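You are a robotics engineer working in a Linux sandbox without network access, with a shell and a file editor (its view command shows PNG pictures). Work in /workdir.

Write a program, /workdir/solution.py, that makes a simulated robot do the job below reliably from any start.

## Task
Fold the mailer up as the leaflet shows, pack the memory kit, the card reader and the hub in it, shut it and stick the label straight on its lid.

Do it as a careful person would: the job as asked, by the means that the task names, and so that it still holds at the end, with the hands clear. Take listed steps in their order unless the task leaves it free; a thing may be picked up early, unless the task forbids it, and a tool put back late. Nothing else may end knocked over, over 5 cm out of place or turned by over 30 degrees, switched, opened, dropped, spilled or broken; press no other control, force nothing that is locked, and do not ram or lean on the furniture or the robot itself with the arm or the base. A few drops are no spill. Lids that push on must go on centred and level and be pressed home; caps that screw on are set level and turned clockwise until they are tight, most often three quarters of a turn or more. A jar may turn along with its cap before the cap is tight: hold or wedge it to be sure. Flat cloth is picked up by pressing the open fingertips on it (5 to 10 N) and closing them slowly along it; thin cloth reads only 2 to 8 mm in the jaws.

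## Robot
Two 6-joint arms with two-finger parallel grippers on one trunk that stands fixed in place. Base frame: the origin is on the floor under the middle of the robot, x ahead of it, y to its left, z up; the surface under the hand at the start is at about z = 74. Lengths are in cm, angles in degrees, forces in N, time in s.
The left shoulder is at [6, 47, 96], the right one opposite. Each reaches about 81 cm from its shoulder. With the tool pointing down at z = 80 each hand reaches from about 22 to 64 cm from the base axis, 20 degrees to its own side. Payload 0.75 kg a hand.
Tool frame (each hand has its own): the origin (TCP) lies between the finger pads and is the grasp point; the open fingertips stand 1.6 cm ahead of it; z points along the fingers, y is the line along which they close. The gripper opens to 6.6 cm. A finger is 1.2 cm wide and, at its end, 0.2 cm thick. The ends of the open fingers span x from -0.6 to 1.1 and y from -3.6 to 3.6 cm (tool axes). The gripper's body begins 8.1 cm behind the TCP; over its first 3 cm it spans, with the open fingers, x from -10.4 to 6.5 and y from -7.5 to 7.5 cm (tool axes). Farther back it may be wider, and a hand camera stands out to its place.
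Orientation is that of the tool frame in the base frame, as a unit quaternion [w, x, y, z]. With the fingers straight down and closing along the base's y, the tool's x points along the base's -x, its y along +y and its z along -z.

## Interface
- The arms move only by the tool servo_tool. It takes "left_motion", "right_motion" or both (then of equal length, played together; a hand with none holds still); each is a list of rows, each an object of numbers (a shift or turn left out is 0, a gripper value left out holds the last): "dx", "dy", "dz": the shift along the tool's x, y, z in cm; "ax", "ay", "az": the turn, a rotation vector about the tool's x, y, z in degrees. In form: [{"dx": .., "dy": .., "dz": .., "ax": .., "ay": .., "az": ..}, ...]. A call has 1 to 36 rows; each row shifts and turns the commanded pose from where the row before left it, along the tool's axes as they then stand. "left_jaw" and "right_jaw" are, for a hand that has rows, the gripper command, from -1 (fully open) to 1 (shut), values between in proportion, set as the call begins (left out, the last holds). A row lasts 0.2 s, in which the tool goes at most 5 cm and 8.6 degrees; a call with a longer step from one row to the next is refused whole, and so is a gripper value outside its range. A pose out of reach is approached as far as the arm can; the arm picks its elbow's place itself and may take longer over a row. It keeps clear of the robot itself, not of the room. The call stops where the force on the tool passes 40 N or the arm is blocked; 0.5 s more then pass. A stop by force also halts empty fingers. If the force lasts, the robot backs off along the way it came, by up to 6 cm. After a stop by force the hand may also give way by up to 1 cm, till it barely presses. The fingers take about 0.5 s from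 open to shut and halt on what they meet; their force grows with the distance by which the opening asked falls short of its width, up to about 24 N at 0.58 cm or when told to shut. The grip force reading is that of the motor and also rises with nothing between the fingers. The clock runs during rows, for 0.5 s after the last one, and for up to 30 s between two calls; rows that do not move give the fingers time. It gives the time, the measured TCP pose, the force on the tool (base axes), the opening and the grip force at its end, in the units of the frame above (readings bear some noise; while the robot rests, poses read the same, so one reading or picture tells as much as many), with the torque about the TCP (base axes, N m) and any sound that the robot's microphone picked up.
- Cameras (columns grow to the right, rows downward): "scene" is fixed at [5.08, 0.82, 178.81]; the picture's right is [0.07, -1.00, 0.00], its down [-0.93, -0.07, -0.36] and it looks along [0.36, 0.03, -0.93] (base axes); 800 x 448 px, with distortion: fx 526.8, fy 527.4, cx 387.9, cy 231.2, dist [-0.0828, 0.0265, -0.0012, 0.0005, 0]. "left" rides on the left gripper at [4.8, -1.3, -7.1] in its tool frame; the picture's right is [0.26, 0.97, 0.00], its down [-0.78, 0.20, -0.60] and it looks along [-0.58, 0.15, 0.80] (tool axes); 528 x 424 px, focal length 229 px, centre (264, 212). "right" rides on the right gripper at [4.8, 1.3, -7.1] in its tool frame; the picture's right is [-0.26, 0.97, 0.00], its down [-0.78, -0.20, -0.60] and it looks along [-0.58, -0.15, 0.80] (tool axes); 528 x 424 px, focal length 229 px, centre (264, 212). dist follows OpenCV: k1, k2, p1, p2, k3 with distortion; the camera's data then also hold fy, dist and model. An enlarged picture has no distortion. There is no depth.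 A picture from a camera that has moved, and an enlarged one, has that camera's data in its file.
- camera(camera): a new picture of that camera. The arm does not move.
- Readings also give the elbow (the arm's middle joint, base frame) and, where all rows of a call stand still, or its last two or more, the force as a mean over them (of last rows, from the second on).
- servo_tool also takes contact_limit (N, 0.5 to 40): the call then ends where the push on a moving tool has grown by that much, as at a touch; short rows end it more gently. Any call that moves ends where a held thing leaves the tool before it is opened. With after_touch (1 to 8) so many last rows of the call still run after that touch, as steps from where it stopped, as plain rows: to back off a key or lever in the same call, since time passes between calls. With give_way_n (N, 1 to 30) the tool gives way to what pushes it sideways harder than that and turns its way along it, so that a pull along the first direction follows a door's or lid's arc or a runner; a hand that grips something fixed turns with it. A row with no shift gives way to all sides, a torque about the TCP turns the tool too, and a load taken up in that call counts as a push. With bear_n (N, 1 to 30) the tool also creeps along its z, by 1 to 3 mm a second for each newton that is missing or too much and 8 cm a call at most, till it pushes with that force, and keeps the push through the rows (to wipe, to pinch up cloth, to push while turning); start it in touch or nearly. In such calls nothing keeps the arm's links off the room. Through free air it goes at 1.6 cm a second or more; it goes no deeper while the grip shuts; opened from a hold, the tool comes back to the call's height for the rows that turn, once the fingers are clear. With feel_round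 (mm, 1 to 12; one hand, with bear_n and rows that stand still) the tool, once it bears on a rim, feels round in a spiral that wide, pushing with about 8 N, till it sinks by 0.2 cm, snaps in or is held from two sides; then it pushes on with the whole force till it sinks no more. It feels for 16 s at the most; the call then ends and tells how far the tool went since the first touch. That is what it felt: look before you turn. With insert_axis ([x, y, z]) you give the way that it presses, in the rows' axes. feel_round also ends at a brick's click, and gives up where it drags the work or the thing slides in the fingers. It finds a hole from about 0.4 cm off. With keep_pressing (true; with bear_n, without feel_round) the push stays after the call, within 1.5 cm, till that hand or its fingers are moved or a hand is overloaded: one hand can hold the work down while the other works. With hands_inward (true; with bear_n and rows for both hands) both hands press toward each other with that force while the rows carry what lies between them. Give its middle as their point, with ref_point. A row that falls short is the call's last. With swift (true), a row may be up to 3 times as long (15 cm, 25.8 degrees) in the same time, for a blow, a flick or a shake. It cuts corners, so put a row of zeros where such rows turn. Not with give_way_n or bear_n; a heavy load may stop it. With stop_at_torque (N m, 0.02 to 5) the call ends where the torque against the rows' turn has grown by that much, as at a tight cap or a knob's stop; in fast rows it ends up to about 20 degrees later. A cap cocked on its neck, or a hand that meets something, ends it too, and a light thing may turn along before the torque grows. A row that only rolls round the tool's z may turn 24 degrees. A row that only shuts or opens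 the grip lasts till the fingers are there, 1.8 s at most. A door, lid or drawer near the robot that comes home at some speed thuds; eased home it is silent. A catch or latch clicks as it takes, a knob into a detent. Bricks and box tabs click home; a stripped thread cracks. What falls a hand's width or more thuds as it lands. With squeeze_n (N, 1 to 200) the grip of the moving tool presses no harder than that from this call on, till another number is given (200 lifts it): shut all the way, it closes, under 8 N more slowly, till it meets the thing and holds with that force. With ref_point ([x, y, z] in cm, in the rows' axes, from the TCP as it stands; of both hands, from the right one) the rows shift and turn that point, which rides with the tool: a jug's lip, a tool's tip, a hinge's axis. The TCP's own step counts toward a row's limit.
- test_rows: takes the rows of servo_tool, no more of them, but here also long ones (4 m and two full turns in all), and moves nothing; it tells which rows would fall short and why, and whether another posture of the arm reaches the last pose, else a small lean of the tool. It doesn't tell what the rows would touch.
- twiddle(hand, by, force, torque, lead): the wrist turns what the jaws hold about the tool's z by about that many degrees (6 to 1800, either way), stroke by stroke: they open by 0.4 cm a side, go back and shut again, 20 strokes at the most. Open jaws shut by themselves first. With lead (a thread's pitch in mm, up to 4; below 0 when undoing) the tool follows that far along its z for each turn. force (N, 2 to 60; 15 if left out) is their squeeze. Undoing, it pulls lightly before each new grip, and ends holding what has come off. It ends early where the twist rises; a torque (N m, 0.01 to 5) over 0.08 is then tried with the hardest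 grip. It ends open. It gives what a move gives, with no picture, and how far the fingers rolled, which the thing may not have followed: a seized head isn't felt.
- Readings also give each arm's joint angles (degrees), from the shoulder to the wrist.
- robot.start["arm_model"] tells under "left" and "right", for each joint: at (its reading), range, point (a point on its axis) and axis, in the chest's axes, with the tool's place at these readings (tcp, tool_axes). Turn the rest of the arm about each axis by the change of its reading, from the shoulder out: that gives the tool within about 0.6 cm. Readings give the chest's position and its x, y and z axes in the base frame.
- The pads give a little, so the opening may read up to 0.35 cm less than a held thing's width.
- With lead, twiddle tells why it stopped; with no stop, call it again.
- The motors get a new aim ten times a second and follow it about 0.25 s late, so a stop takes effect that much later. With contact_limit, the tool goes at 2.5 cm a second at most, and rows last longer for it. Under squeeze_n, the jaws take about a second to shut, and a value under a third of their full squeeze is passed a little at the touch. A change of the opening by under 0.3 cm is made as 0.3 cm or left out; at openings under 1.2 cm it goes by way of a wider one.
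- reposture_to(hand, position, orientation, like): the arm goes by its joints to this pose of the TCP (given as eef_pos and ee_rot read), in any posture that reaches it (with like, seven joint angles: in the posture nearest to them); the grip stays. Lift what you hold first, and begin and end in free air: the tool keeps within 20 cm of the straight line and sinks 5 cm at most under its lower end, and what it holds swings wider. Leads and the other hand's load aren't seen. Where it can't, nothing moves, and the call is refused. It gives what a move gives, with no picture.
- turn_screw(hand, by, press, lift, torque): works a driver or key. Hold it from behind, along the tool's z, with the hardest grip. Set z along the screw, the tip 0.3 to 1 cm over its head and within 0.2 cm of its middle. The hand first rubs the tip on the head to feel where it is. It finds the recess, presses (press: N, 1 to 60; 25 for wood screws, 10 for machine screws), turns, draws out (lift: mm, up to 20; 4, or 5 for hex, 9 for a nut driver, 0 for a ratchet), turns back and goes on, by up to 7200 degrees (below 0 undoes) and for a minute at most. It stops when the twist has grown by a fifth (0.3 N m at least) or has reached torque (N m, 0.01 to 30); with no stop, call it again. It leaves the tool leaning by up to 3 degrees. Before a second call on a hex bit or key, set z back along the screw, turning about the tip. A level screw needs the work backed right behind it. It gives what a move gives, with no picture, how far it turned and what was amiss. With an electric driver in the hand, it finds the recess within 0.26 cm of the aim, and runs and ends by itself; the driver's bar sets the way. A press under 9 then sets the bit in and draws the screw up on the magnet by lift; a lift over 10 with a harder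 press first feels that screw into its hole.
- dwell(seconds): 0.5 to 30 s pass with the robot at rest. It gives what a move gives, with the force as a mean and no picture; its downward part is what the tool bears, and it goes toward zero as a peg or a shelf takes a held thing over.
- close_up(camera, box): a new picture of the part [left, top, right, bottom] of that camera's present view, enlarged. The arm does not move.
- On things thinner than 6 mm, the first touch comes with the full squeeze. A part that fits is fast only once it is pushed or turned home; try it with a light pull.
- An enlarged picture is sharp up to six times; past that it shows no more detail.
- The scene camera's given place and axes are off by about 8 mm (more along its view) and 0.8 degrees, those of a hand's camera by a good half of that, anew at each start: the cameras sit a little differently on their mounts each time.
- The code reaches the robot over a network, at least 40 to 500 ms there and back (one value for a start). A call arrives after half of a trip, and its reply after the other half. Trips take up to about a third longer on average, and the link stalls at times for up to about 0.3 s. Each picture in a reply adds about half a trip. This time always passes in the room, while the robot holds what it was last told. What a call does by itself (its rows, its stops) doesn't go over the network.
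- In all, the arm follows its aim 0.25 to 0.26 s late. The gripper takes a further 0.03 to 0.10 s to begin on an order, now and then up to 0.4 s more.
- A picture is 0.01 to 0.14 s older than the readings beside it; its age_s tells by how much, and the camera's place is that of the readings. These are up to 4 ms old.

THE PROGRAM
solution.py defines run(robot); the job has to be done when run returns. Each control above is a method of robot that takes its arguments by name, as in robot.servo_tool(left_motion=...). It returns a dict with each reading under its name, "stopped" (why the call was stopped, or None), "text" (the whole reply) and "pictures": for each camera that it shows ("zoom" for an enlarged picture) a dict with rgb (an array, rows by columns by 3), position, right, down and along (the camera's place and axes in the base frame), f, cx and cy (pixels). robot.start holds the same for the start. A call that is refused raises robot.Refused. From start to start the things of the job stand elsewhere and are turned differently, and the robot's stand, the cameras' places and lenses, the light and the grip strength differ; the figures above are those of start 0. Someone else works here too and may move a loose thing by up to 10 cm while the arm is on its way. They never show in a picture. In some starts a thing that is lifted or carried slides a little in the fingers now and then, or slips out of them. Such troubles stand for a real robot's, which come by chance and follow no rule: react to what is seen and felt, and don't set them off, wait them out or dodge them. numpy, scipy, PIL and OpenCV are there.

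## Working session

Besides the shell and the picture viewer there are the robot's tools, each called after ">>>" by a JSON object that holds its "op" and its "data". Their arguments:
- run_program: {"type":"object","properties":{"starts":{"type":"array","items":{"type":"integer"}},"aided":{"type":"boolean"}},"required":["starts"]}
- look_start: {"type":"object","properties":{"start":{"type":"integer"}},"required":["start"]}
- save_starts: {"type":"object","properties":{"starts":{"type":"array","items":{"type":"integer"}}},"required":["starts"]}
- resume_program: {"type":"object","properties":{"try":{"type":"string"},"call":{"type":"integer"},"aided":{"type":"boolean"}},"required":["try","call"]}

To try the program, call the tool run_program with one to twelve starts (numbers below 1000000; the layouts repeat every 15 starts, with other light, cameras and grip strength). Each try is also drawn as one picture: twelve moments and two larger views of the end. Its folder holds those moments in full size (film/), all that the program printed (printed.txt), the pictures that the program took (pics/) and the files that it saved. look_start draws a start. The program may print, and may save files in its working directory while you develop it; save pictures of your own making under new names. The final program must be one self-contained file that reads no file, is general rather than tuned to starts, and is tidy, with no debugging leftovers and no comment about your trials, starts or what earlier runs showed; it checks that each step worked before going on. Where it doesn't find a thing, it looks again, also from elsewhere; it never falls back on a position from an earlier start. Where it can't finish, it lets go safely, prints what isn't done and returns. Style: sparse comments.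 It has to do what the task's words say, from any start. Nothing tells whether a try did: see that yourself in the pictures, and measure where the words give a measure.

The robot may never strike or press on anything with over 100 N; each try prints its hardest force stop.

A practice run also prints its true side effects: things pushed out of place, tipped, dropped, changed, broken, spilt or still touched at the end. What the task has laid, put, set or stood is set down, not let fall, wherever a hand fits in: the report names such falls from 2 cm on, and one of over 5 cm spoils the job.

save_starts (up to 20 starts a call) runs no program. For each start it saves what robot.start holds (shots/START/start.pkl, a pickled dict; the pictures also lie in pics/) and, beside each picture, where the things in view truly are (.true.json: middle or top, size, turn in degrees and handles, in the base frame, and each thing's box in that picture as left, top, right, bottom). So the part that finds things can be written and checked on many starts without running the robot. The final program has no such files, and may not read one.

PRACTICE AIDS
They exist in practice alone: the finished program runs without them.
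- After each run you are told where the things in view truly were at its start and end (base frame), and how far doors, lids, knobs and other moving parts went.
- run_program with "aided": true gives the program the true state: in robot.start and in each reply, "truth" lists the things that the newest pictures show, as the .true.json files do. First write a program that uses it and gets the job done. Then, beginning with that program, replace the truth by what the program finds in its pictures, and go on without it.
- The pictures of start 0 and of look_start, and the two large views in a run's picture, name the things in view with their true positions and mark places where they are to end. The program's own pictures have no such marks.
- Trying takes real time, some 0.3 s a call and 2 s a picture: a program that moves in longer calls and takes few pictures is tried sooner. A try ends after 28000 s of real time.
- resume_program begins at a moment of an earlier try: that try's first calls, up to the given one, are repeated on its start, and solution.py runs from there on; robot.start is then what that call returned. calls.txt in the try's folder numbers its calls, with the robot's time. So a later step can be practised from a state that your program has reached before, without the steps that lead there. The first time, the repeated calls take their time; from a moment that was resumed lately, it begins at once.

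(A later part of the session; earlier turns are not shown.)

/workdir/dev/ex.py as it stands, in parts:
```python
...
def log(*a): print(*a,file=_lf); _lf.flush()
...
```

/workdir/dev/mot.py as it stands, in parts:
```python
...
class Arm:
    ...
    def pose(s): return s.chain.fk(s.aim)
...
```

>>> {"op": "run_program", "data": {"starts": [15,16,17,18,19,20,21,23], "aided": true}}

```text
start 15: the program ran to its end; ended at 742 s after 458 calls; force stops 1, the hardest at 40 N; side effects: post mailer is still touched; picture: runs/068_start15/film.png
truly, at the start (base frame, cm): mailer middle [33.1, 8.8, 74.1], turned -71.0 degrees; memory kit middle [41.6, 40.1, 75.2], turned 67.0 degrees; mailer inside top [33.4, 8.9, 74.3], turned -71.0 degrees; card reader middle [48.6, 37.1, 75.2], turned 67.0 degrees; hub middle [55.6, 34.1, 75.2], turned 67.0 degrees; label middle [46.3, -39.5, 81.5], turned -59.0 degrees; mailer right outer wall middle [37.1, -3.1, 74.1], turned to -0.0 degrees (shut 90.0, open 0.0); mailer right wall top middle [38.2, -6.5, 74.1], turned to 0.0 degrees (shut 90.0, open 0.0); mailer right front ear middle [28.6, -4.7, 74.1], turned to -0.0 degrees (shut 90.0, open 0.0); mailer right inner wall middle [39.3, -9.9, 74.1], turned to 0.0 degrees (shut 90.0, open 0.0); mailer right back ear middle [44.8, 0.7, 74.1], turned to 0.0 degrees (shut 90.0, open 0.0); mailer front wall middle [24.9, 6.1, 74.1], turned to 0.0 degrees (shut 90.0, open 0.0); mailer back wall middle [41.3, 11.6, 74.1], turned to -0.0 degrees (shut 90.0, open 0.0); mailer right lid wing middle [52.7, 4.2, 74.1], turned to 0.0 degrees (shut 90.0, open 0.0); mailer lid middle [49.3, 14.3, 74.1], turned to -0.0 degrees (shut 90.0, open 0.0); mailer left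 front ear middle [21.4, 16.9, 74.1], turned to -0.0 degrees (shut 90.0, open 0.0)
truly, at the end (base frame, cm): mailer middle [36.7, 4.1, 74.1], turned -90.0 degrees; memory kit middle [41.6, 40.1, 75.2], turned 67.0 degrees; mailer inside top [37.1, 4.1, 74.3], turned -90.0 degrees; card reader middle [48.6, 37.1, 75.2], turned 67.0 degrees; hub middle [55.6, 34.1, 75.2], turned 67.0 degrees; mailer front wall middle [31.0, 4.0, 77.4], turned to 84.5 degrees (shut 90.0, open 0.0); mailer back wall middle [43.3, 4.1, 77.2], turned to 69.0 degrees (shut 90.0, open 0.0); mailer right back ear middle [41.1, -4.7, 77.9], turned to 94.7 degrees (shut 90.0, open 0.0); mailer right outer wall middle [36.8, -8.5, 74.2], turned to 0.0 degrees (shut 90.0, open 0.0); mailer right front ear middle [31.3, -7.3, 77.3], turned to 4.4 degrees (shut 90.0, open 0.0); mailer left inner wall middle [36.6, 22.5, 76.7], turned to 52.6 degrees (shut 90.0, open 0.0); mailer left back ear middle [41.0, 13.1, 77.9], turned to 90.0 degrees (shut 90.0, open 0.0); mailer right wall top middle [36.8, -12.1, 74.2], turned to 0.8 degrees (shut 90.0, open 0.0); mailer left front ear middle [31.1, 15.4, 77.3], turned to 3.4 degrees (shut 90.0, open 0.0); mailer lid middle [48.7, 4.1, 83.3], turned to -32.4 degrees (shut 90.0, open 0.0); mailer left outer wall middle [36.7, 16.7, 74.2], turned to 0.4 degrees (shut 90.0, open 0.0)
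truly, parts that move: mailer right outer wall turns from 90 (shut) to 0 (open) degrees: -0 at the start, -1.3 to 0.7 on the way, 0 at the end; mailer right wall top turns from 90 (shut) to 0 (open) degrees: 0 at the start, 0 to 1.9 on the way, 0.8 at the end; mailer right front ear turns from 90 (shut) to 0 (open) degrees: -0 at the start, -22.4 to 17.6 on the way, 4.4 at the end; mailer right inner wall turns from 90 (shut) to 0 (open) degrees: 0 at the start, 0 to 0 on the way, -0 at the end; mailer right back ear turns from 90 (shut) to 0 (open) degrees: 0 at the start, -76.1 to 172 on the way, 94.7 at the end; mailer front wall turns from 90 (shut) to 0 (open) degrees: 0 at the start, 0 to 144.6 on the way, 84.5 at the end; mailer back wall turns from 90 (shut) to 0 (open) degrees: -0 at the start, -0 to 110.6 on the way, 69 at the end; mailer right lid wing turns from 90 (shut) to 0 (open) degrees: 0 at the start, -2.4 to 7.4 on the way, -0.4 at the end

start 16: the program ran to its end; ended at 1140 s after 768 calls; force stops 2, the hardest at 40 N; side effects: none; picture: runs/068_start16/film.png
truly, at the start (base frame, cm): mailer middle [36.8, 7.6, 74.1], turned -113.0 degrees; memory kit middle [42.0, 39.2, 75.2], turned 92.0 degrees; mailer inside top [37.2, 7.4, 74.3], turned -113.0 degrees; card reader middle [49.6, 39.4, 75.2], turned 92.0 degrees; hub middle [57.2, 39.7, 75.2], turned 92.0 degrees; label middle [43.1, -29.7, 81.5], turned -119.0 degrees; mailer right outer wall middle [31.9, -4.0, 74.1], turned to -0.0 degrees (shut 90.0, open 0.0); mailer right wall top middle [30.5, -7.3, 74.1], turned to 0.0 degrees (shut 90.0, open 0.0); mailer right back ear middle [40.2, -6.2, 74.1], turned to 0.0 degrees (shut 90.0, open 0.0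); mailer right inner wall middle [29.1, -10.6, 74.1], turned to 0.0 degrees (shut 90.0, open 0.0); mailer right front ear middle [24.5, 0.4, 74.1], turned to -0.0 degrees (shut 90.0, open 0.0); mailer back wall middle [44.8, 4.2, 74.1], turned to -0.0 degrees (shut 90.0, open 0.0); mailer right lid wing middle [48.5, -8.8, 74.1], turned to 0.0 degrees (shut 90.0, open 0.0); mailer front wall middle [28.8, 10.9, 74.1], turned to 0.0 degrees (shut 90.0, open 0.0); mailer lid middle [52.6, 0.9, 74.1], turned to -0.0 degrees (shut 90.0, open 0.0); mailer left back ear middle [49.1, 14.8, 74.1], turned to 0.0 degrees (shut 90.0, open 0.0)
truly, at the end (base frame, cm): mailer middle [35.1, -1.6, 74.1], turned -93.0 degrees; memory kit middle [42.0, 39.2, 75.2], turned 92.0 degrees; mailer inside top [35.5, -1.7, 74.3], turned -93.0 degrees; card reader middle [49.6, 39.4, 75.2], turned 92.0 degrees; hub middle [57.2, 39.7, 75.2], turned 92.0 degrees; label middle [43.1, -29.7, 81.5], turned -119.0 degrees; mailer right lid wing middle [43.3, -12.7, 84.8], turned to -1.0 degrees (shut 90.0, open 0.0); mailer left inner wall middle [35.6, 9.8, 82.0], turned to 77.4 degrees (shut 90.0, open 0.0); mailer right front ear middle [29.2, -12.7, 77.3], turned to 9.2 degrees (shut 90.0, open 0.0); mailer left wall top middle [35.7, 11.9, 79.5], turned to 6.8 degrees (shut 90.0, open 0.0); mailer right back ear middle [37.7, -10.7, 77.3], turned to 91.3 degrees (shut 90.0, open 0.0); mailer right outer wall middle [34.4, -14.2, 74.2], turned to 0.5 degrees (shut 90.0, open 0.0); mailer right wall top middle [34.3, -17.8, 74.2], turned to 1.2 degrees (shut 90.0, open 0.0); mailer left lid wing middle [44.3, 8.5, 84.8], turned to -1.1 degrees (shut 90.0, open 0.0); mailer left outer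 wall middle [35.6, 9.7, 76.7], turned to 51.4 degrees (shut 90.0, open 0.0); mailer right inner wall middle [34.1, -21.3, 74.4], turned to 0.5 degrees (shut 90.0, open 0.0)
truly, parts that move: mailer right outer wall turns from 90 (shut) to 0 (open) degrees: -0 at the start, -1.3 to 1.4 on the way, 0.5 at the end; mailer right wall top turns from 90 (shut) to 0 (open) degrees: 0 at the start, 0 to 1.6 on the way, 1.2 at the end; mailer right back ear turns from 90 (shut) to 0 (open) degrees: 0 at the start, -45.6 to 168.2 on the way, 91.3 at the end; mailer right inner wall turns from 90 (shut) to 0 (open) degrees: 0 at the start, 0 to 0.5 on the way, 0.5 at the end; mailer right front ear turns from 90 (shut) to 0 (open) degrees: -0 at the start, -17.1 to 21.5 on the way, 9.2 at the end; mailer back wall turns from 90 (shut) to 0 (open) degrees: -0 at the start, -0 to 112.6 on the way, 89 at the end; mailer right lid wing turns from 90 (shut) to 0 (open) degrees: 0 at the start, -2.4 to 0 on the way, -1 at the end; mailer front wall turns from 90 (shut) to 0 (open) degrees: 0 at the start, 0 to 142.7 on the way, 83.9 at the end

start 17: the program ran to its end; ended at 622 s after 432 calls; force stops 0; side effects: post mailer is still touched; picture: runs/068_start17/film.png
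truly, at the start (base frame, cm): mailer middle [32.4, 0.1, 74.1], turned -95.0 degrees; memory kit middle [29.2, 39.7, 75.2], turned 102.0 degrees; mailer inside top [32.8, 0.1, 74.3], turned -95.0 degrees; card reader middle [36.6, 41.2, 75.2], turned 102.0 degrees; hub middle [44.1, 42.7, 75.2], turned 102.0 degrees; label middle [35.8, -39.3, 81.5], turned -52.0 degrees; mailer front wall middle [23.8, 0.8, 74.1], turned to 0.0 degrees (shut 90.0, open 0.0); mailer right front ear middle [23.0, -10.5, 74.1], turned to -0.0 degrees (shut 90.0, open 0.0); mailer left front ear middle [24.8, 12.1, 74.1], turned to -0.0 degrees (shut 90.0, open 0.0); mailer back wall middle [41.1, -0.6, 74.1], turned to -0.0 degrees (shut 90.0, open 0.0); mailer right outer wall middle [31.4, -12.4, 74.1], turned to -0.0 degrees (shut 90.0, open 0.0); mailer left outer wall middle [33.4, 12.7, 74.1], turned to -0.0 degrees (shut 90.0, open 0.0); mailer right wall top middle [31.1, -16.0, 74.1], turned to 0.0 degrees (shut 90.0, open 0.0); mailer right back ear middle [40.0, -11.9, 74.1], turned to 0.0 degrees (shut 90.0, open 0.0); mailer left wall top middle [33.7, 16.3, 74.1], turned to 0.0 degrees (shut 90.0, open 0.0); mailer left back ear middle [41.8, 10.8, 74.1], turned to 0.0 degrees (shut 90.0, open 0.0)
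truly, at the end (base frame, cm): mailer middle [38.8, 0.0, 74.1], turned -91.0 degrees; memory kit middle [29.2, 39.7, 75.2], turned 102.0 degrees; mailer inside top [39.2, 0.0, 74.3], turned -91.0 degrees; card reader middle [36.6, 41.2, 75.2], turned 102.0 degrees; hub middle [44.1, 42.7, 75.2], turned 102.0 degrees; mailer front wall middle [32.7, 0.1, 77.3], turned to 77.6 degrees (shut 90.0, open 0.0); mailer right back ear middle [43.1, -9.0, 77.9], turned to 91.5 degrees (shut 90.0, open 0.0); mailer back wall middle [45.5, -0.1, 77.2], turned to 67.4 degrees (shut 90.0, open 0.0); mailer right outer wall middle [38.6, -12.6, 74.2], turned to 0.1 degrees (shut 90.0, open 0.0); mailer right front ear middle [32.8, -11.3, 77.2], turned to 5.3 degrees (shut 90.0, open 0.0); mailer left inner wall middle [39.1, 18.2, 76.9], turned to 54.4 degrees (shut 90.0, open 0.0); mailer right wall top middle [38.5, -16.2, 74.2], turned to 0.9 degrees (shut 90.0, open 0.0); mailer left back ear middle [43.4, 8.9, 77.9], turned to 89.9 degrees (shut 90.0, open 0.0); mailer left front ear middle [33.2, 11.5, 77.2], turned to 5.6 degrees (shut 90.0, open 0.0); mailer lid middle [51.2, -0.2, 82.9], turned to -36.3 degrees (shut 90.0, open 0.0); mailer left wall top middle [39.1, 16.2, 74.2], turned to 2.2 degrees (shut 90.0, open 0.0)
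truly, parts that move: mailer front wall turns from 90 (shut) to 0 (open) degrees: 0 at the start, 0 to 143.2 on the way, 77.6 at the end; mailer right front ear turns from 90 (shut) to 0 (open) degrees: -0 at the start, -18.4 to 17.3 on the way, 5.3 at the end; mailer left front ear turns from 90 (shut) to 0 (open) degrees: -0 at the start, -18.4 to 16.5 on the way, 5.6 at the end; mailer back wall turns from 90 (shut) to 0 (open) degrees: -0 at the start, -0 to 115.8 on the way, 67.4 at the end; mailer right outer wall turns from 90 (shut) to 0 (open) degrees: -0 at the start, -0.9 to 0.7 on the way, 0.1 at the end; mailer left outer wall turns from 90 (shut) to 0 (open) degrees: -0 at the start, -0.5 to 3.2 on the way, 0.5 at the end; mailer right wall top turns from 90 (shut) to 0 (open) degrees: 0 at the start, 0 to 1.6 on the way, 0.9 at the end; mailer right back ear turns from 90 (shut) to 0 (open) degrees: 0 at the start, -41.7 to 168.8 on the way, 91.5 at the end

start 18: the program ran to its end; ended at 1059 s after 691 calls; force stops 0; side effects: none; picture: runs/068_start18/film.png
truly, at the start (base frame, cm): mailer middle [35.4, 11.3, 74.1], turned -87.0 degrees; memory kit middle [45.4, 42.0, 75.2], turned 82.0 degrees; mailer inside top [35.8, 11.3, 74.3], turned -87.0 degrees; card reader middle [52.9, 40.9, 75.2], turned 82.0 degrees; hub middle [60.5, 39.9, 75.2], turned 82.0 degrees; label middle [32.9, -32.3, 81.5], turned -95.0 degrees; mailer right front ear middle [27.4, -0.4, 74.1], turned to -0.0 degrees (shut 90.0, open 0.0); mailer right outer wall middle [35.9, -1.3, 74.1], turned to -0.0 degrees (shut 90.0, open 0.0); mailer front wall middle [26.7, 10.9, 74.1], turned to 0.0 degrees (shut 90.0, open 0.0); mailer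 right wall top middle [36.1, -4.8, 74.1], turned to 0.0 degrees (shut 90.0, open 0.0); mailer right inner wall middle [36.2, -8.4, 74.1], turned to 0.0 degrees (shut 90.0, open 0.0); mailer right back ear middle [44.4, 0.3, 74.1], turned to 0.0 degrees (shut 90.0, open 0.0); mailer back wall middle [44.0, 11.7, 74.1], turned to -0.0 degrees (shut 90.0, open 0.0); mailer left inner wall middle [34.5, 31.0, 74.1], turned to 0.0 degrees (shut 90.0, open 0.0); mailer left front ear middle [26.3, 22.3, 74.1], turned to -0.0 degrees (shut 90.0, open 0.0); mailer left wall top middle [34.6, 27.5, 74.1], turned to 0.0 degrees (shut 90.0, open 0.0)
truly, at the end (base frame, cm): mailer middle [41.1, -1.0, 74.1], turned -99.0 degrees; memory kit middle [45.4, 42.0, 75.2], turned 82.0 degrees; mailer inside top [41.5, -1.0, 74.3], turned -99.0 degrees; card reader middle [52.9, 40.9, 75.2], turned 82.0 degrees; hub middle [60.5, 39.9, 75.2], turned 82.0 degrees; label middle [32.9, -32.3, 81.5], turned -95.0 degrees; mailer right lid wing middle [47.8, -12.7, 85.0], turned to 0.2 degrees (shut 90.0, open 0.0); mailer left inner wall middle [42.7, 9.6, 81.2], turned to 75.0 degrees (shut 90.0, open 0.0); mailer left wall top middle [43.1, 12.4, 79.5], turned to 29.7 degrees (shut 90.0, open 0.0); mailer right front ear middle [35.8, -10.3, 77.6], turned to 63.3 degrees (shut 90.0, open 0.0); mailer right back ear middle [42.7, -11.0, 77.3], turned to 73.8 degrees (shut 90.0, open 0.0); mailer left front ear middle [38.9, 8.4, 77.6], turned to 90.2 degrees (shut 90.0, open 0.0); mailer left outer wall middle [42.8, 10.3, 76.7], turned to 50.5 degrees (shut 90.0, open 0.0); mailer left lid wing middle [51.0, 8.3, 85.0], turned to -0.1 degrees (shut 90.0, open 0.0); mailer right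 wall top middle [38.7, -17.0, 74.2], turned to 0.7 degrees (shut 90.0, open 0.0); mailer right inner wall middle [38.1, -20.5, 74.3], turned to 0.3 degrees (shut 90.0, open 0.0)
truly, parts that move: mailer right front ear turns from 90 (shut) to 0 (open) degrees: -0 at the start, -14.9 to 168.6 on the way, 63.3 at the end; mailer right outer wall turns from 90 (shut) to 0 (open) degrees: -0 at the start, -0.6 to 5.5 on the way, 0.6 at the end; mailer front wall turns from 90 (shut) to 0 (open) degrees: 0 at the start, 0 to 142.1 on the way, 79.9 at the end; mailer right wall top turns from 90 (shut) to 0 (open) degrees: 0 at the start, 0 to 1.3 on the way, 0.7 at the end; mailer right inner wall turns from 90 (shut) to 0 (open) degrees: 0 at the start, 0 to 0.3 on the way, 0.3 at the end; mailer right back ear turns from 90 (shut) to 0 (open) degrees: 0 at the start, -44.4 to 169 on the way, 73.8 at the end; mailer back wall turns from 90 (shut) to 0 (open) degrees: -0 at the start, -0 to 117.8 on the way, 89.5 at the end; mailer left inner wall turns from 90 (shut) to 0 (open) degrees: 0 at the start, 0 to 127.1 on the way, 75 at the end

start 19: the program ran to its end; ended at 1296 s after 772 calls; force stops 7, the hardest at 40 N; side effects: none; picture: runs/068_start19/film.png
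truly, at the start (base frame, cm): mailer middle [37.6, 14.1, 74.1], turned -63.0 degrees; memory kit middle [42.9, 51.1, 75.2], turned -125.0 degrees; mailer inside top [38.0, 14.3, 74.3], turned -63.0 degrees; card reader middle [36.7, 55.5, 75.2], turned -125.0 degrees; hub middle [30.5, 59.9, 75.2], turned -125.0 degrees; label middle [43.3, -23.1, 81.5], turned -122.0 degrees; mailer right front ear middle [35.3, 0.1, 74.1], turned to -0.0 degrees (shut 90.0, open 0.0); mailer front wall middle [30.0, 10.1, 74.1], turned to 0.0 degrees (shut 90.0, open 0.0); mailer right outer wall middle [43.4, 2.9, 74.1], turned to -0.0 degrees (shut 90.0, open 0.0); mailer right wall top middle [45.1, -0.3, 74.1], turned to 0.0 degrees (shut 90.0, open 0.0); mailer right inner wall middle [46.7, -3.4, 74.1], turned to 0.0 degrees (shut 90.0, open 0.0); mailer left front ear middle [24.8, 20.3, 74.1], turned to -0.0 degrees (shut 90.0, open 0.0); mailer right back ear middle [50.4, 7.9, 74.1], turned to 0.0 degrees (shut 90.0, open 0.0); mailer left inner wall middle [28.6, 31.6, 74.1], turned to 0.0 degrees (shut 90.0, open 0.0); order tray middle [36.7, 55.5, 74.4], turned -125.0 degrees; mailer back wall middle [45.3, 18.1, 74.1], turned to -0.0 degrees (shut 90.0, open 0.0)
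truly, at the end (base frame, cm): mailer middle [33.4, 5.6, 74.1], turned -94.0 degrees; memory kit middle [42.9, 51.1, 75.2], turned -125.0 degrees; mailer inside top [33.8, 5.6, 74.3], turned -94.0 degrees; card reader middle [36.7, 55.5, 75.2], turned -125.0 degrees; hub middle [30.5, 59.9, 75.2], turned -125.0 degrees; label middle [43.3, -23.1, 81.5], turned -122.0 degrees; mailer left wall top middle [34.4, 19.3, 79.4], turned to 27.0 degrees (shut 90.0, open 0.0); mailer left inner wall middle [34.2, 16.5, 81.0], turned to 79.6 degrees (shut 90.0, open 0.0); mailer right lid wing middle [41.6, -5.6, 84.9], turned to -1.1 degrees (shut 90.0, open 0.0); mailer right front ear middle [29.5, -3.1, 77.5], turned to 90.2 degrees (shut 90.0, open 0.0); mailer right back ear middle [36.1, -4.2, 77.4], turned to 74.2 degrees (shut 90.0, open 0.0); mailer left front ear middle [30.7, 14.9, 77.5], turned to 87.4 degrees (shut 90.0, open 0.0); mailer left outer wall middle [34.2, 17.1, 76.6], turned to 48.7 degrees (shut 90.0, open 0.0); mailer left lid wing middle [43.1, 15.6, 84.9], turned to -1.3 degrees (shut 90.0, open 0.0); mailer right wall top middle [32.4, -10.5, 74.2], turned to 1.2 degrees (shut 90.0, open 0.0); mailer right inner wall middle [32.1, -14.0, 74.4], turned to 1.0 degrees (shut 90.0, open 0.0)
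truly, parts that move: mailer right front ear turns from 90 (shut) to 0 (open) degrees: -0 at the start, -14.7 to 170.8 on the way, 90.2 at the end; mailer front wall turns from 90 (shut) to 0 (open) degrees: 0 at the start, 0 to 142 on the way, 84.3 at the end; mailer right outer wall turns from 90 (shut) to 0 (open) degrees: -0 at the start, -0.5 to 2.7 on the way, 0.5 at the end; mailer right wall top turns from 90 (shut) to 0 (open) degrees: 0 at the start, 0 to 1.3 on the way, 1.2 at the end; mailer right inner wall turns from 90 (shut) to 0 (open) degrees: 0 at the start, 0 to 1 on the way, 1 at the end; mailer left front ear turns from 90 (shut) to 0 (open) degrees: -0 at the start, -14.7 to 166.1 on the way, 87.4 at the end; mailer right back ear turns from 90 (shut) to 0 (open) degrees: 0 at the start, -44.5 to 170 on the way, 74.2 at the end; mailer left inner wall turns from 90 (shut) to 0 (open) degrees: 0 at the start, 0 to 133 on the way, 79.6 at the end

start 20: the program ran to its end; ended at 1181 s after 781 calls; force stops 0; side effects: none; picture: runs/068_start20/film.png
truly, at the start (base frame, cm): mailer middle [34.3, 8.9, 74.1], turned -129.0 degrees; memory kit middle [45.7, 40.2, 75.2], turned 146.0 degrees; mailer inside top [34.6, 8.6, 74.3], turned -129.0 degrees; card reader middle [50.0, 46.5, 75.2], turned 146.0 degrees; hub middle [54.2, 52.8, 75.2], turned 146.0 degrees; label middle [45.6, -25.8, 81.5], turned -100.0 degrees; mailer right outer wall middle [26.4, -1.0, 74.1], turned to -0.0 degrees (shut 90.0, open 0.0); mailer right wall top middle [24.2, -3.8, 74.1], turned to 0.0 degrees (shut 90.0, open 0.0); mailer right back ear middle [33.8, -5.3, 74.1], turned to 0.0 degrees (shut 90.0, open 0.0); mailer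 right inner wall middle [22.0, -6.5, 74.1], turned to 0.0 degrees (shut 90.0, open 0.0); mailer right front ear middle [20.5, 5.3, 74.1], turned to -0.0 degrees (shut 90.0, open 0.0); mailer back wall middle [41.0, 3.5, 74.1], turned to -0.0 degrees (shut 90.0, open 0.0); order tray middle [50.0, 46.5, 74.4], turned 146.0 degrees; mailer right lid wing middle [41.0, -10.1, 74.1], turned to 0.0 degrees (shut 90.0, open 0.0); mailer front wall middle [27.5, 14.3, 74.1], turned to 0.0 degrees (shut 90.0, open 0.0); mailer lid middle [47.7, -1.8, 74.1], turned to -0.0 degrees (shut 90.0, open 0.0)
truly, at the end (base frame, cm): mailer middle [35.6, 7.2, 74.1], turned -89.0 degrees; memory kit middle [46.2, 40.4, 75.2], turned 147.0 degrees; mailer inside top [36.0, 7.2, 74.3], turned -89.0 degrees; card reader middle [50.3, 46.9, 75.2], turned 148.0 degrees; hub middle [54.4, 53.3, 75.2], turned 148.0 degrees; label middle [45.6, -25.8, 81.5], turned -100.0 degrees; mailer right wall top middle [35.7, -1.8, 80.6], turned to 93.9 degrees (shut 90.0, open 0.0); mailer left wall top middle [35.4, 16.2, 80.6], turned to 93.9 degrees (shut 90.0, open 0.0); mailer right lid wing middle [43.7, -2.9, 85.5], turned to 34.1 degrees (shut 90.0, open 0.0); mailer left lid wing middle [44.4, 17.9, 84.5], turned to -1.2 degrees (shut 90.0, open 0.0); mailer right outer wall middle [35.7, -2.2, 77.4], turned to 89.6 degrees (shut 90.0, open 0.0); mailer left outer wall middle [35.4, 16.5, 77.4], turned to 89.6 degrees (shut 90.0, open 0.0); mailer right front ear middle [32.7, -1.9, 77.3], turned to 89.5 degrees (shut 90.0, open 0.0); mailer left front ear middle [32.4, 16.2, 77.3], turned to 89.5 degrees (shut 90.0, open 0.0); mailer right inner wall middle [35.7, -1.5, 77.4], turned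 to 85.5 degrees (shut 90.0, open 0.0); mailer left inner wall middle [35.4, 15.8, 77.4], turned to 85.5 degrees (shut 90.0, open 0.0)
truly, parts that move: mailer right outer wall turns from 90 (shut) to 0 (open) degrees: -0 at the start, -2.8 to 90.5 on the way, 89.6 at the end; mailer right wall top turns from 90 (shut) to 0 (open) degrees: 0 at the start, -0.4 to 99.1 on the way, 93.9 at the end; mailer right back ear turns from 90 (shut) to 0 (open) degrees: 0 at the start, -42.5 to 167.9 on the way, 89.5 at the end; mailer right inner wall turns from 90 (shut) to 0 (open) degrees: 0 at the start, 0 to 108.2 on the way, 85.5 at the end; mailer right front ear turns from 90 (shut) to 0 (open) degrees: -0 at the start, -23.2 to 172 on the way, 89.5 at the end; mailer back wall turns from 90 (shut) to 0 (open) degrees: -0 at the start, -1.8 to 110.1 on the way, 89.1 at the end; mailer right lid wing turns from 90 (shut) to 0 (open) degrees: 0 at the start, -0.2 to 35.6 on the way, 34.1 at the end; mailer front wall turns from 90 (shut) to 0 (open) degrees: 0 at the start, -1.4 to 144.9 on the way, 89.5 at the end

start 21: the program ran to its end; ended at 1156 s after 618 calls; force stops 0; side effects: none; picture: runs/068_start21/film.png
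truly, at the start (base frame, cm): mailer middle [32.5, 14.2, 74.1], turned -88.0 degrees; memory kit middle [53.7, 45.1, 75.2], turned -117.0 degrees; mailer inside top [32.9, 14.2, 74.3], turned -88.0 degrees; card reader middle [47.0, 48.5, 75.2], turned -117.0 degrees; hub middle [40.2, 52.0, 75.2], turned -117.0 degrees; label middle [34.1, -28.1, 81.5], turned -103.0 degrees; mailer right front ear middle [24.5, 2.5, 74.1], turned to -0.0 degrees (shut 90.0, open 0.0); mailer right outer wall middle [33.0, 1.6, 74.1], turned to -0.0 degrees (shut 90.0, open 0.0); mailer right wall top middle [33.2, -2.0, 74.1], turned to 0.0 degrees (shut 90.0, open 0.0); mailer front wall middle [23.9, 13.8, 74.1], turned to 0.0 degrees (shut 90.0, open 0.0); mailer right inner wall middle [33.3, -5.5, 74.1], turned to 0.0 degrees (shut 90.0, open 0.0); mailer right back ear middle [41.5, 3.2, 74.1], turned to 0.0 degrees (shut 90.0, open 0.0); mailer back wall middle [41.2, 14.5, 74.1], turned to -0.0 degrees (shut 90.0, open 0.0); mailer left inner wall middle [31.7, 33.9, 74.1], turned to 0.0 degrees (shut 90.0, open 0.0); mailer left wall top middle [31.9, 30.4, 74.1], turned to 0.0 degrees (shut 90.0, open 0.0); mailer left outer wall middle [32.0, 26.8, 74.1], turned to -0.0 degrees (shut 90.0, open 0.0)
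truly, at the end (base frame, cm): mailer middle [31.2, 7.6, 74.1], turned -91.0 degrees; memory kit middle [53.7, 45.1, 75.2], turned -117.0 degrees; mailer inside top [31.6, 7.6, 74.3], turned -91.0 degrees; card reader middle [47.0, 48.5, 75.2], turned -117.0 degrees; hub middle [40.2, 52.0, 75.2], turned -117.0 degrees; label middle [34.1, -28.1, 81.5], turned -103.0 degrees; mailer right wall top middle [31.2, -1.4, 80.7], turned to 89.3 degrees (shut 90.0, open 0.0); mailer left wall top middle [31.3, 16.7, 80.6], turned to 94.0 degrees (shut 90.0, open 0.0); mailer right lid wing middle [39.3, -2.7, 85.4], turned to 32.6 degrees (shut 90.0, open 0.0); mailer left lid wing middle [40.5, 18.1, 84.4], turned to -1.2 degrees (shut 90.0, open 0.0); mailer right outer wall middle [31.1, -1.7, 77.4], turned to 89.6 degrees (shut 90.0, open 0.0); mailer right front ear middle [28.1, -1.3, 77.3], turned to 89.6 degrees (shut 90.0, open 0.0); mailer left outer wall middle [31.3, 17.0, 77.4], turned to 89.6 degrees (shut 90.0, open 0.0); mailer right inner wall middle [31.2, -1.0, 77.5], turned to 90.0 degrees (shut 90.0, open 0.0); mailer left front ear middle [28.3, 16.7, 77.3], turned to 89.5 degrees (shut 90.0, open 0.0); mailer left inner wall middle [31.3, 16.3, 77.4], turned to 85.3 degrees (shut 90.0, open 0.0)
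truly, parts that move: mailer right front ear turns from 90 (shut) to 0 (open) degrees: -0 at the start, -11.4 to 172 on the way, 89.6 at the end; mailer right outer wall turns from 90 (shut) to 0 (open) degrees: -0 at the start, -0.8 to 90.5 on the way, 89.6 at the end; mailer right wall top turns from 90 (shut) to 0 (open) degrees: 0 at the start, 0 to 98.2 on the way, 89.3 at the end; mailer front wall turns from 90 (shut) to 0 (open) degrees: 0 at the start, 0 to 140.5 on the way, 89.7 at the end; mailer right inner wall turns from 90 (shut) to 0 (open) degrees: 0 at the start, 0 to 105.4 on the way, 90 at the end; mailer right back ear turns from 90 (shut) to 0 (open) degrees: 0 at the start, -62.9 to 171.6 on the way, 89.5 at the end; mailer back wall turns from 90 (shut) to 0 (open) degrees: -0 at the start, -0 to 110.6 on the way, 89.2 at the end; mailer left inner wall turns from 90 (shut) to 0 (open) degrees: 0 at the start, 0 to 116.2 on the way, 85.3 at the end

start 23: the program ran to its end; ended at 1361 s after 787 calls; force stops 0; side effects: none; picture: runs/068_start23/film.png
truly, at the start (base frame, cm): mailer middle [37.3, -8.7, 74.1], turned -109.0 degrees; memory kit middle [52.2, 21.3, 75.2], turned 172.0 degrees; mailer inside top [37.7, -8.9, 74.3], turned -109.0 degrees; card reader middle [53.2, 28.8, 75.2], turned 172.0 degrees; hub middle [54.2, 36.3, 75.2], turned 172.0 degrees; label middle [42.3, -41.3, 81.5], turned -69.0 degrees; mailer right outer wall middle [33.3, -20.7, 74.1], turned to -0.0 degrees (shut 90.0, open 0.0); mailer right front ear middle [25.6, -16.8, 74.1], turned to -0.0 degrees (shut 90.0, open 0.0); mailer front wall middle [29.1, -6.0, 74.1], turned to 0.0 degrees (shut 90.0, open 0.0);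 mailer right wall top middle [32.1, -24.1, 74.1], turned to 0.0 degrees (shut 90.0, open 0.0); mailer right back ear middle [41.7, -22.2, 74.1], turned to 0.0 degrees (shut 90.0, open 0.0); mailer right inner wall middle [31.0, -27.4, 74.1], turned to 0.0 degrees (shut 90.0, open 0.0); mailer back wall middle [45.5, -11.5, 74.1], turned to -0.0 degrees (shut 90.0, open 0.0); mailer left inner wall middle [43.6, 10.0, 74.1], turned to 0.0 degrees (shut 90.0, open 0.0); mailer left front ear middle [32.8, 4.8, 74.1], turned to -0.0 degrees (shut 90.0, open 0.0); mailer left wall top middle [42.4, 6.6, 74.1], turned to 0.0 degrees (shut 90.0, open 0.0)
truly, at the end (base frame, cm): mailer middle [37.0, 6.2, 74.2], turned -89.0 degrees; memory kit middle [52.2, 21.3, 75.2], turned 172.0 degrees; mailer inside top [37.4, 6.2, 74.3], turned -89.0 degrees; card reader middle [53.2, 28.8, 75.2], turned 172.0 degrees; hub middle [54.2, 36.3, 75.2], turned 172.0 degrees; label middle [42.3, -41.3, 81.5], turned -69.0 degrees; mailer right wall top middle [37.1, -7.3, 79.5], turned to 31.2 degrees (shut 90.0, open 0.0); mailer right inner wall middle [37.1, -4.3, 81.0], turned to 77.6 degrees (shut 90.0, open 0.0); mailer left wall top middle [36.9, 15.2, 80.6], turned to 95.0 degrees (shut 90.0, open 0.0); mailer right lid wing middle [46.1, -4.3, 84.6], turned to -1.1 degrees (shut 90.0, open 0.0); mailer left lid wing middle [45.8, 16.9, 84.6], turned to 0.1 degrees (shut 90.0, open 0.0); mailer right outer wall middle [37.1, -5.2, 76.7], turned to 50.7 degrees (shut 90.0, open 0.0); mailer left outer wall middle [36.9, 15.6, 77.4], turned to 89.6 degrees (shut 90.0, open 0.0); mailer right front ear middle [33.9, -2.7, 77.4], turned to 93.6 degrees (shut 90.0, open 0.0);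 mailer left inner wall middle [36.9, 14.9, 77.4], turned to 85.4 degrees (shut 90.0, open 0.0); mailer left back ear middle [39.9, 15.3, 77.3], turned to 89.5 degrees (shut 90.0, open 0.0)
truly, parts that move: mailer right outer wall turns from 90 (shut) to 0 (open) degrees: -0 at the start, -0 to 91.1 on the way, 50.7 at the end; mailer right front ear turns from 90 (shut) to 0 (open) degrees: -0 at the start, -21.4 to 166.1 on the way, 93.6 at the end; mailer front wall turns from 90 (shut) to 0 (open) degrees: 0 at the start, 0 to 145.4 on the way, 87.6 at the end; mailer right wall top turns from 90 (shut) to 0 (open) degrees: 0 at the start, -18.3 to 65.6 on the way, 31.2 at the end; mailer right back ear turns from 90 (shut) to 0 (open) degrees: 0 at the start, -78.8 to 166.8 on the way, 91.3 at the end; mailer right inner wall turns from 90 (shut) to 0 (open) degrees: 0 at the start, -0.2 to 129.9 on the way, 77.6 at the end; mailer back wall turns from 90 (shut) to 0 (open) degrees: -0 at the start, -0 to 111.4 on the way, 89.1 at the end; mailer left inner wall turns from 90 (shut) to 0 (open) degrees: 0 at the start, 0 to 123.7 on the way, 85.4 at the end
```

```bash
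cd /workdir/dev && for k in 15 20; do echo "#### $k"; grep -v -E "fit |feel|^==" ../runs/068_start$k/log.txt | sed -e 's/, 74\.[12]//; s/, 0) / /' | cut -c1-190; done
```

```text
#### 15
calibrate True x=33.4 y=8.7 yaw=-71.9 (33.1, 8.8, -71.0 [-0.28 -0.1  -0.71  1.66  0.17  0.37]
  work t59 (33.1, 8.8, -71.0 d(0.2 -0.2 -0.9)
   move x=36.7 y=6.8 yaw=-80.9 > x=40.0 y=5.0 yaw=-90.0
  position t79 (39.2, 5.3, -85.0 d(0.2 -0.2 -0.5)
  front_wall t107 (39.6, 5.4, -87.0 d(0.3 -0.2 -0.4) front=5
   bear 144
  front_wall t146 (39.7, 5.4, -87.0 d(0.4 -0.3 -0.9) front=85 earFR=-9 earFL=-9
   move x=36.5 y=-2.9 yaw=-86.9 > x=33.0 y=-11.0 yaw=-86.0
   grip carry 0.24 [0.  0.1 0. ]
  position t171 (32.7, -10.6, -85.0 d(0.2 -0.2 -0.6) front=(85)
  back_wall t204 (32.6, -10.6, -86.0 d(0.2 -0.3 -0.0) back=-0 lid=(19)
   grip raise_lid 0.21 [ 0.1 -0.2 -0.1]
   bear 163
  !! 159 haul_back stopped in row 3 (right hand): the force on the tool passed its limit at 40 N 
  back_wall t267 (32.3, -10.8, -86.0 d(0.2 -0.1 -0.5) back=(89) lid=(-33) earBR=-38 earBL=(-38)
   move x=34.3 y=-4.0 yaw=-88.2 > x=36.0 y=3.0 yaw=-90.0
   grip carry 0.22 [ 0.   0.2 -0.1]
  position t291 (36.0, 3.2, -90.0 d(0.3 -0.1 -0.3) front=(85)
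  fold_ear t326 (37.4, 4.3, -81.0 d(0.3 -0.2 -0.1) front=85 back=83 lid=-32 earFR=5(88) earBL=-38
   move x=36.9 y=3.5 yaw=-85.6 > x=36.0 y=3.0 yaw=-90.0
   grip carry 0.24 [-0.1  0.1 -0.1]
  position t350 (35.9, 3.2, -89.0 d(0.3 -0.1 0.0) front=(85) earFR=5(88)
  fold_ear t386 (35.8, 3.2, -89.0 d(0.3 -0.2 -0.0) back=80 earFR=5(88) earBR=95(89)
  fold_ear t426 (37.5, 2.4, -98.0 d(0.4 -0.2 -0.0) front=85(75) earFR=4(88) earFL=3(109)
   move x=36.9 y=2.6 yaw=-94.0 > x=36.0 y=3.0 yaw=-90.0
   grip carry 0.22 [-0.2  0.1 -0.1]
  position t451 (35.7, 3.3, -90.0 d(0.3 -0.2 0.0) front=(85) earFR=4(88) earFL=3(109)
  fold_ear t486 (35.6, 3.3, -89.0 d(0.3 -0.3 -0.8) back=66 earFR=4(88) earFL=3(109) earBL=90(85)
  side_wall t528 (35.6, 3.2, -89.0 d(0.3 -0.2 -0.8) earFR=4(88) innerL=21 earFL=3(109)
  side_wall t550 (35.6, 3.2, -89.0 d(0.3 -0.1 -0.8) earFR=4(88) outerL=(0) topL=-1 innerL=28 earFL=3(109)
  side_wall t571 (35.6, 3.2, -89.0 d(0.3 0.9 -0.4) earFR=4(88) outerL=(3) topL=-1(16) innerL=34 earFL=3(109)
  !! 357 raise_side left hand out of reach, approached as far as the arm can: row 32 (row 32: the arm would meet the other arm; short by 0.4 cm and 0.0 degrees)
  side_wall t594 (35.8, 3.1, -90.0 d(0.3 -0.1 -0.2) earFR=4(88) outerL=(0) topL=(-3) innerL=37 earFL=3(109)
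  !! 371 raise_side left hand out of reach, approached as far as the arm can: row 29 (row 29: the arm would meet the other arm; short by 0.3 cm and 0.0 degrees)
  side_wall t615 (36.1, 3.0, -90.0 d(0.3 -0.2 -0.6) earFR=4(88) outerL=(0) topL=(-3) innerL=42 earFL=3(109)
  !! 385 raise_side left hand out of reach, approached as far as the arm can: row 28 (row 28: the arm would meet the other arm; short by 0.4 cm and 0.0 degrees)
  side_wall t636 (36.3, 2.9, -90.0 d(0.3 -0.2 -0.7) earFR=4(88) outerL=(0) topL=(-3) innerL=45 earFL=3(109)
  !! 399 raise_side left hand out of reach, approached as far as the arm can: row 26 (row 26: the arm would meet the other arm; short by 0.3 cm and 0.0 degrees)
  side_wall t657 (36.4, 2.8, -90.0 d(0.3 -0.2 -0.8) earFR=4(88) outerL=(0) topL=(-2) innerL=48 earFL=3(109)
  !! 413 raise_side left hand out of reach, approached as far as the arm can: row 26 (row 26: the arm would meet the other arm; short by 0.4 cm and 0.0 degrees)
  side_wall t678 (36.5, 2.7, -90.0 d(0.4 -0.2 -0.8) earFR=4(88) outerL=(1) topL=(-6) innerL=50(55) earFL=3(109)
   move x=36.9 y=3.2 yaw=-90.4 > x=37.0 y=4.0 yaw=-90.0
   grip carry 0.24 [-0.1  0.1 -0.1]
  position t707 (36.6, 4.2, -90.0 d(0.3 -0.2 0.0) front=(85) earFR=4(88) earFL=3(109)
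  !! 451 raise_side left hand out of reach, approached as far as the arm can: row 25 (row 25: the arm would meet the other arm; short by 0.3 cm and 0.0 degrees)
  side_wall t739 (36.7, 4.1, -90.0 d(0.4 -0.2 -0.1) earFR=4(88) outerL=(1) topL=(-2) innerL=53 earFL=3(109)
STUCK locking the left side wall did not work
#### 20
calibrate True x=33.8 y=8.6 yaw=-129.0 (34.3, 8.9, -129.0 [ 0.45 -0.24  0.12 -0.04  1.69 -0.65]
  work t54 (34.3, 8.9, -129.0 d(-0.5 -0.3 -0.0)
   move x=36.9 y=7.3 yaw=-109.5 > x=40.0 y=6.0 yaw=-90.0
  position t74 (33.2, -0.9, 83.9, -93.0, 22) d(-0.8 10.2 -18.2) front=(96) back=-2(57) outerR=-3(12) innerR=0(32) earBR=-4(0) outerL=1(92) topL=0(96) earBL=(107)
   move x=36.2 y=7.6 yaw=-100.6 > x=40.0 y=6.0 yaw=-90.0
   grip carry 0.00 [-0. -0. -0.]
  position t89 (21.5, 1.0, 74.4, -75.0, 1) d(17.7 5.1 -25.6) front=(4) back=-1(91) lid=-0(96) outerR=-1(22) innerR=0(42) earFL=(112) earBL=-0(107)
  front_wall t116 (21.5, 1.0, -75.0 d(16.3 4.3 -23.3) front=(1) back=0(93) lid=-0(99) outerR=0(17) earBR=0 outerL=1(93) earBL=-0(107)
  front_wall t136 (21.4, 1.0, -75.0 d(16.0 4.3 -20.0) front=(-2) back=0(95) lid=0(100) outerR=-0(15) topL=0(96) earBL=-0(107)
   move x=38.7 y=5.1 yaw=-92.5 > x=40.0 y=5.0 yaw=-90.0
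  position t157 (23.8, -0.9, -69.0 d(15.1 5.7 -20.3) back=0(95) lid=0(98) outerR=-0(41) innerR=0(111) earBL=0(107)
  front_wall t184 (23.8, -0.8, -69.0 d(8.5 -0.8 21.4) front=(-3) back=0(95) lid=0(96) outerR=0(48) outerL=(4) topL=0(-3) earBL=0(107)
   move x=36.2 y=1.7 yaw=-68.8 > x=40.0 y=5.0 yaw=-90.0
  position t211 (34.4, 10.4, -100.0 d(3.4 -5.4 28.0) back=(0) lid=(-15) outerR=-0(55) innerR=0(111) earFL=1(112) earBL=0(10) wingL=(120)
   move x=38.9 y=5.0 yaw=-81.0 > x=40.0 y=5.0 yaw=-90.0
  position t229 (38.6, 10.5, -108.0 d(0.3 -7.3 30.7) outerR=-0(61) innerR=0(111) earFL=1(111) earBL=0(11)
  front_wall t255 (38.5, 10.5, -108.0 d(0.2 -7.9 35.5) front=(-5) lid=0(-15) outerR=0(61) innerR=0(110) earFL=1(111) earBL=0(11)
   move x=39.4 y=3.8 yaw=-81.2 > x=40.0 y=5.0 yaw=-90.0
  position t277 (41.0, 11.7, -114.0 d(-0.4 -0.4 -0.7) lid=(0) outerR=-0 innerR=0 earFL=1(111) earBL=(0)
   move x=40.0 y=6.0 yaw=-102.3 > x=40.0 y=6.0 yaw=-90.0
  position t296 (40.6, 7.1, -94.0 d(-0.4 -0.4 -0.1) earFL=1
  front_wall t322 (40.8, 7.2, -94.0 d(-0.5 -0.5 -0.7) front=6
   bear 145
  front_wall t352 (40.9, 7.2, -95.0 d(-0.5 -0.4 -0.2) front=74 earFR=-1(112) earFL=-1
   bear 143
  front_wall t386 (41.0, 7.1, -96.0 d(-0.4 -0.5 -0.1) front=86 earFR=-10(112) earFL=-10
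   move x=38.8 y=8.8 yaw=-91.0 > x=37.0 y=11.0 yaw=-86.0
   grip carry 0.25 [-0.1  0.2 -0.1]
  position t407 (37.3, 11.1, -86.0 d(-0.4 -0.3 0.0) front=(86) earFR=-10(112)
  back_wall t435 (37.2, 11.0, -85.0 d(-0.4 -0.4 -0.5) back=-0 lid=(18) earFR=-10(109) wingL=0
   grip raise_lid 0.23 [-0.2 -0.2 -0.2]
   bear 164
  back_wall t492 (37.6, 10.8, -82.0 d(-0.4 -0.3 -0.4) back=(88) lid=(-36) earFR=-10(109) earBR=(-39) earBL=-39
  fold_ear t521 (37.6, 10.8, -82.0 d(-0.4 -0.4 -0.4) front=78 back=86 lid=-36 earFR=-10
  fold_ear t544 (38.1, 11.4, -79.0 d(-0.3 -0.4 -0.4) front=69 earFR=97(88)
  fold_ear t568 (38.1, 11.4, -79.0 d(-0.4 -0.3 -0.4) back=80 earFR=97(88) earBR=92(88)
   move x=37.4 y=6.5 yaw=-84.7 > x=37.0 y=2.0 yaw=-90.0
   grip carry 0.25 [0.  0.4 0.1]
  position t592 (37.3, 2.2, -90.0 d(-0.4 -0.3 -0.0) front=(86) earFR=97(88)
  fold_ear t624 (37.4, 2.3, -90.0 d(-0.4 -0.5 -0.2) front=71 earFR=97(88) earFL=94(88)
  fold_ear t648 (37.4, 2.2, -90.0 d(-0.5 -0.3 -0.2) back=66 earFR=97(88) earBL=90(85)
  side_wall t686 (37.4, 2.0, -90.0 d(-0.5 -0.3 -0.4) earFR=97(88) innerL=11
  side_wall t707 (37.4, 2.0, -90.0 d(-0.5 -0.4 -0.4) earFR=97(88) outerL=(32) topL=1(-3) innerL=15
  !! 510 roll_side stopped in row 4 (left hand): the held thing left the tool; the commanded pose is now the measured one
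   grip roll_side 1.67 [0.8 0.1 0.7]
   seat left other width 1.58 lag [ 0.33  0.23 -0.12]
  !! 526 seat heard: click, click
  roll_side t791 (37.5, 2.4, -90.0 d(-0.5 -0.4 -0.4) front=88 back=(87) earFR=77 earBR=73(80) outerL=90 topL=95(88) innerL=86(92) earFL=90 earBL=90
   move x=36.0 y=4.5 yaw=-90.2 > x=35.0 y=7.0 yaw=-90.0
   grip carry 0.25 [-0.  -0.  -0.1]
  position t810 (35.2, 7.2, -90.0 d(-0.4 -0.3 -0.1) front=(90)
  side_wall t853 (35.2, 7.4, -89.0 d(-0.4 -0.3 -0.6) back=88 lid=-40 innerR=(13) earFR=97(77) earBR=92(77)
  side_wall t874 (35.2, 7.4, -89.0 d(-0.4 -0.3 -0.5) outerR=(32) topR=1(-3) innerR=16(21) earFR=97(77)
   seat left other width 6.55 lag [ 0.03 -0.14  0.07]
   grip roll_side 1.67 [-0.7 -0.2  0.2]
  !! 626 roll_side heard: click, click
   seat right other width 4.93 lag [ 0.49 -0.03 -0.05]
  roll_side t951 (35.0, 7.6, -90.0 d(-0.5 -0.3 -0.6) front=(89) back=(89) outerR=90 topR=95(72) innerR=85(93) earFR=90 earBR=(90)
  fold_wing t997 (35.3, 7.4, -89.0 d(-0.5 -0.2 -0.5) lid=(-40) topR=94(72) wingR=33
  fold_wing t1042 (35.3, 7.4, -89.0 d(-0.4 -0.3 -0.4) lid=(-40) topR=94(72) wingR=34
  fold_wing t1087 (35.5, 7.4, -89.0 d(-0.5 -0.3 -0.4) lid=(-40) topR=94(72) innerR=86(94) wingR=34
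  fold_wing t1132 (35.6, 7.2, -89.0 d(-0.4 -0.3 -0.3) lid=(-40) topR=94(72) innerR=86(94) wingR=34
  fold_wing t1177 (35.6, 7.2, -89.0 d(-0.5 -0.3 -0.4) lid=(-40) topR=94(72) innerR=86(94) wingR=34
STUCK folding the right wing did not work
```

```bash
cd /workdir/dev && cat > q.sh <<'E'
# q.sh run regex [width]: compact log
for d in $(ls -d /workdir/runs/$1*); do echo "## $(basename $d)"; grep -E "${2:-.}" $d/log.txt | sed -E 's/, 74\.[12]//; s/, 0\) /) /; s/; the commanded pose.*//; s/ stopped in row [0-9]+//; s/\.0\)/)/' | cut -c1-${3:-170}; done
E
sh q.sh 068 'fold_ear.*earF[LR]=[-0-9]' 130 | grep -v "earB[LR]=[89]" | awk '{print}' | head -60
```

```text
## 068_start15
  fold_ear t326 (37.4, 4.3, -81) d(0.3 -0.2 -0.1) front=85 back=83 lid=-32 earFR=5(88) earBL=-38
  fold_ear t426 (37.5, 2.4, -98) d(0.4 -0.2 -0.0) front=85(75) earFR=4(88) earFL=3(109)
## 068_start16
  fold_ear t284 (36.5, 5.0, -70) d(0.1 -0.0 0.4) front=84 back=86 lid=-37 earFR=10(88)
  fold_ear t396 (38.6, 1.1, -100) d(0.2 0.0 0.7) front=84 earFR=9(87) earFL=9
  fold_ear t418 (38.6, 1.1, -100) d(0.2 0.2 0.7) front=70 earFR=9(86) earFL=93
## 068_start17
  fold_ear t288 (38.2, 1.2, -80) d(0.1 -0.1 -0.5) front=84 back=84 lid=-35 earFR=7(88)
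  fold_ear t379 (39.4, -0.3, -99) d(0.1 0.0 0.2) front=84 earFR=5(88) earFL=6(88)
## 068_start18
  fold_ear t298 (38.3, 2.9, -81) d(0.1 0.2 0.3) front=84 back=86 lid=-37 earFR=10
  fold_ear t353 (36.7, 1.5, -90) d(0.1 0.1 0.4) front=69 innerR=(24) earFR=92(88)
  fold_ear t414 (36.8, 1.5, -90) d(0.1 0.2 0.6) front=67 earFL=95(90)
## 068_start19
  fold_ear t336 (37.8, 12.3, -77) d(-0.0 0.0 0.1) front=84(80) back=85 lid=-36 earFR=5(88)
  fold_ear t461 (37.5, 1.8, -98) d(0.1 -0.1 0.3) front=84 earFR=5(89) earFL=9
  fold_ear t485 (37.5, 1.8, -98) d(0.1 -0.1 0.3) front=71 earFR=5(90) earFL=92
  fold_ear t807 (39.6, 10.8, -90) d(-0.0 -0.1 -0.0) front=68 back=85 earFR=94 outerL=43 topL=5(53) innerL=79(30)
## 068_start20
  fold_ear t521 (37.6, 10.8, -82) d(-0.4 -0.4 -0.4) front=78 back=86 lid=-36 earFR=-10
  fold_ear t544 (38.1, 11.4, -79) d(-0.3 -0.4 -0.4) front=69 earFR=97(88)
  fold_ear t624 (37.4, 2.3, -90) d(-0.4 -0.5 -0.2) front=71 earFR=97(88) earFL=94(88)
## 068_start21
  fold_ear t354 (37.7, 10.0, -84) d(-0.1 0.6 0.9) front=74 back=88 lid=-38 earFR=-1
  fold_ear t379 (37.7, 10.0, -84) d(-0.1 0.7 1.2) front=67 earFR=96(83)
  fold_ear t472 (36.9, 2.3, -90) d(-0.3 0.6 -1.0) front=69(74) earFR=96(84) earFL=93(89)
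## 068_start23
  fold_ear t346 (36.8, -2.0, -90) d(0.1 0.1 -0.3) front=61 back=87 lid=-38 earFR=94(88) earBL=-42
  fold_ear t415 (37.0, -2.3, -89) d(0.1 0.1 -0.4) front=61 earFL=97(88)
```

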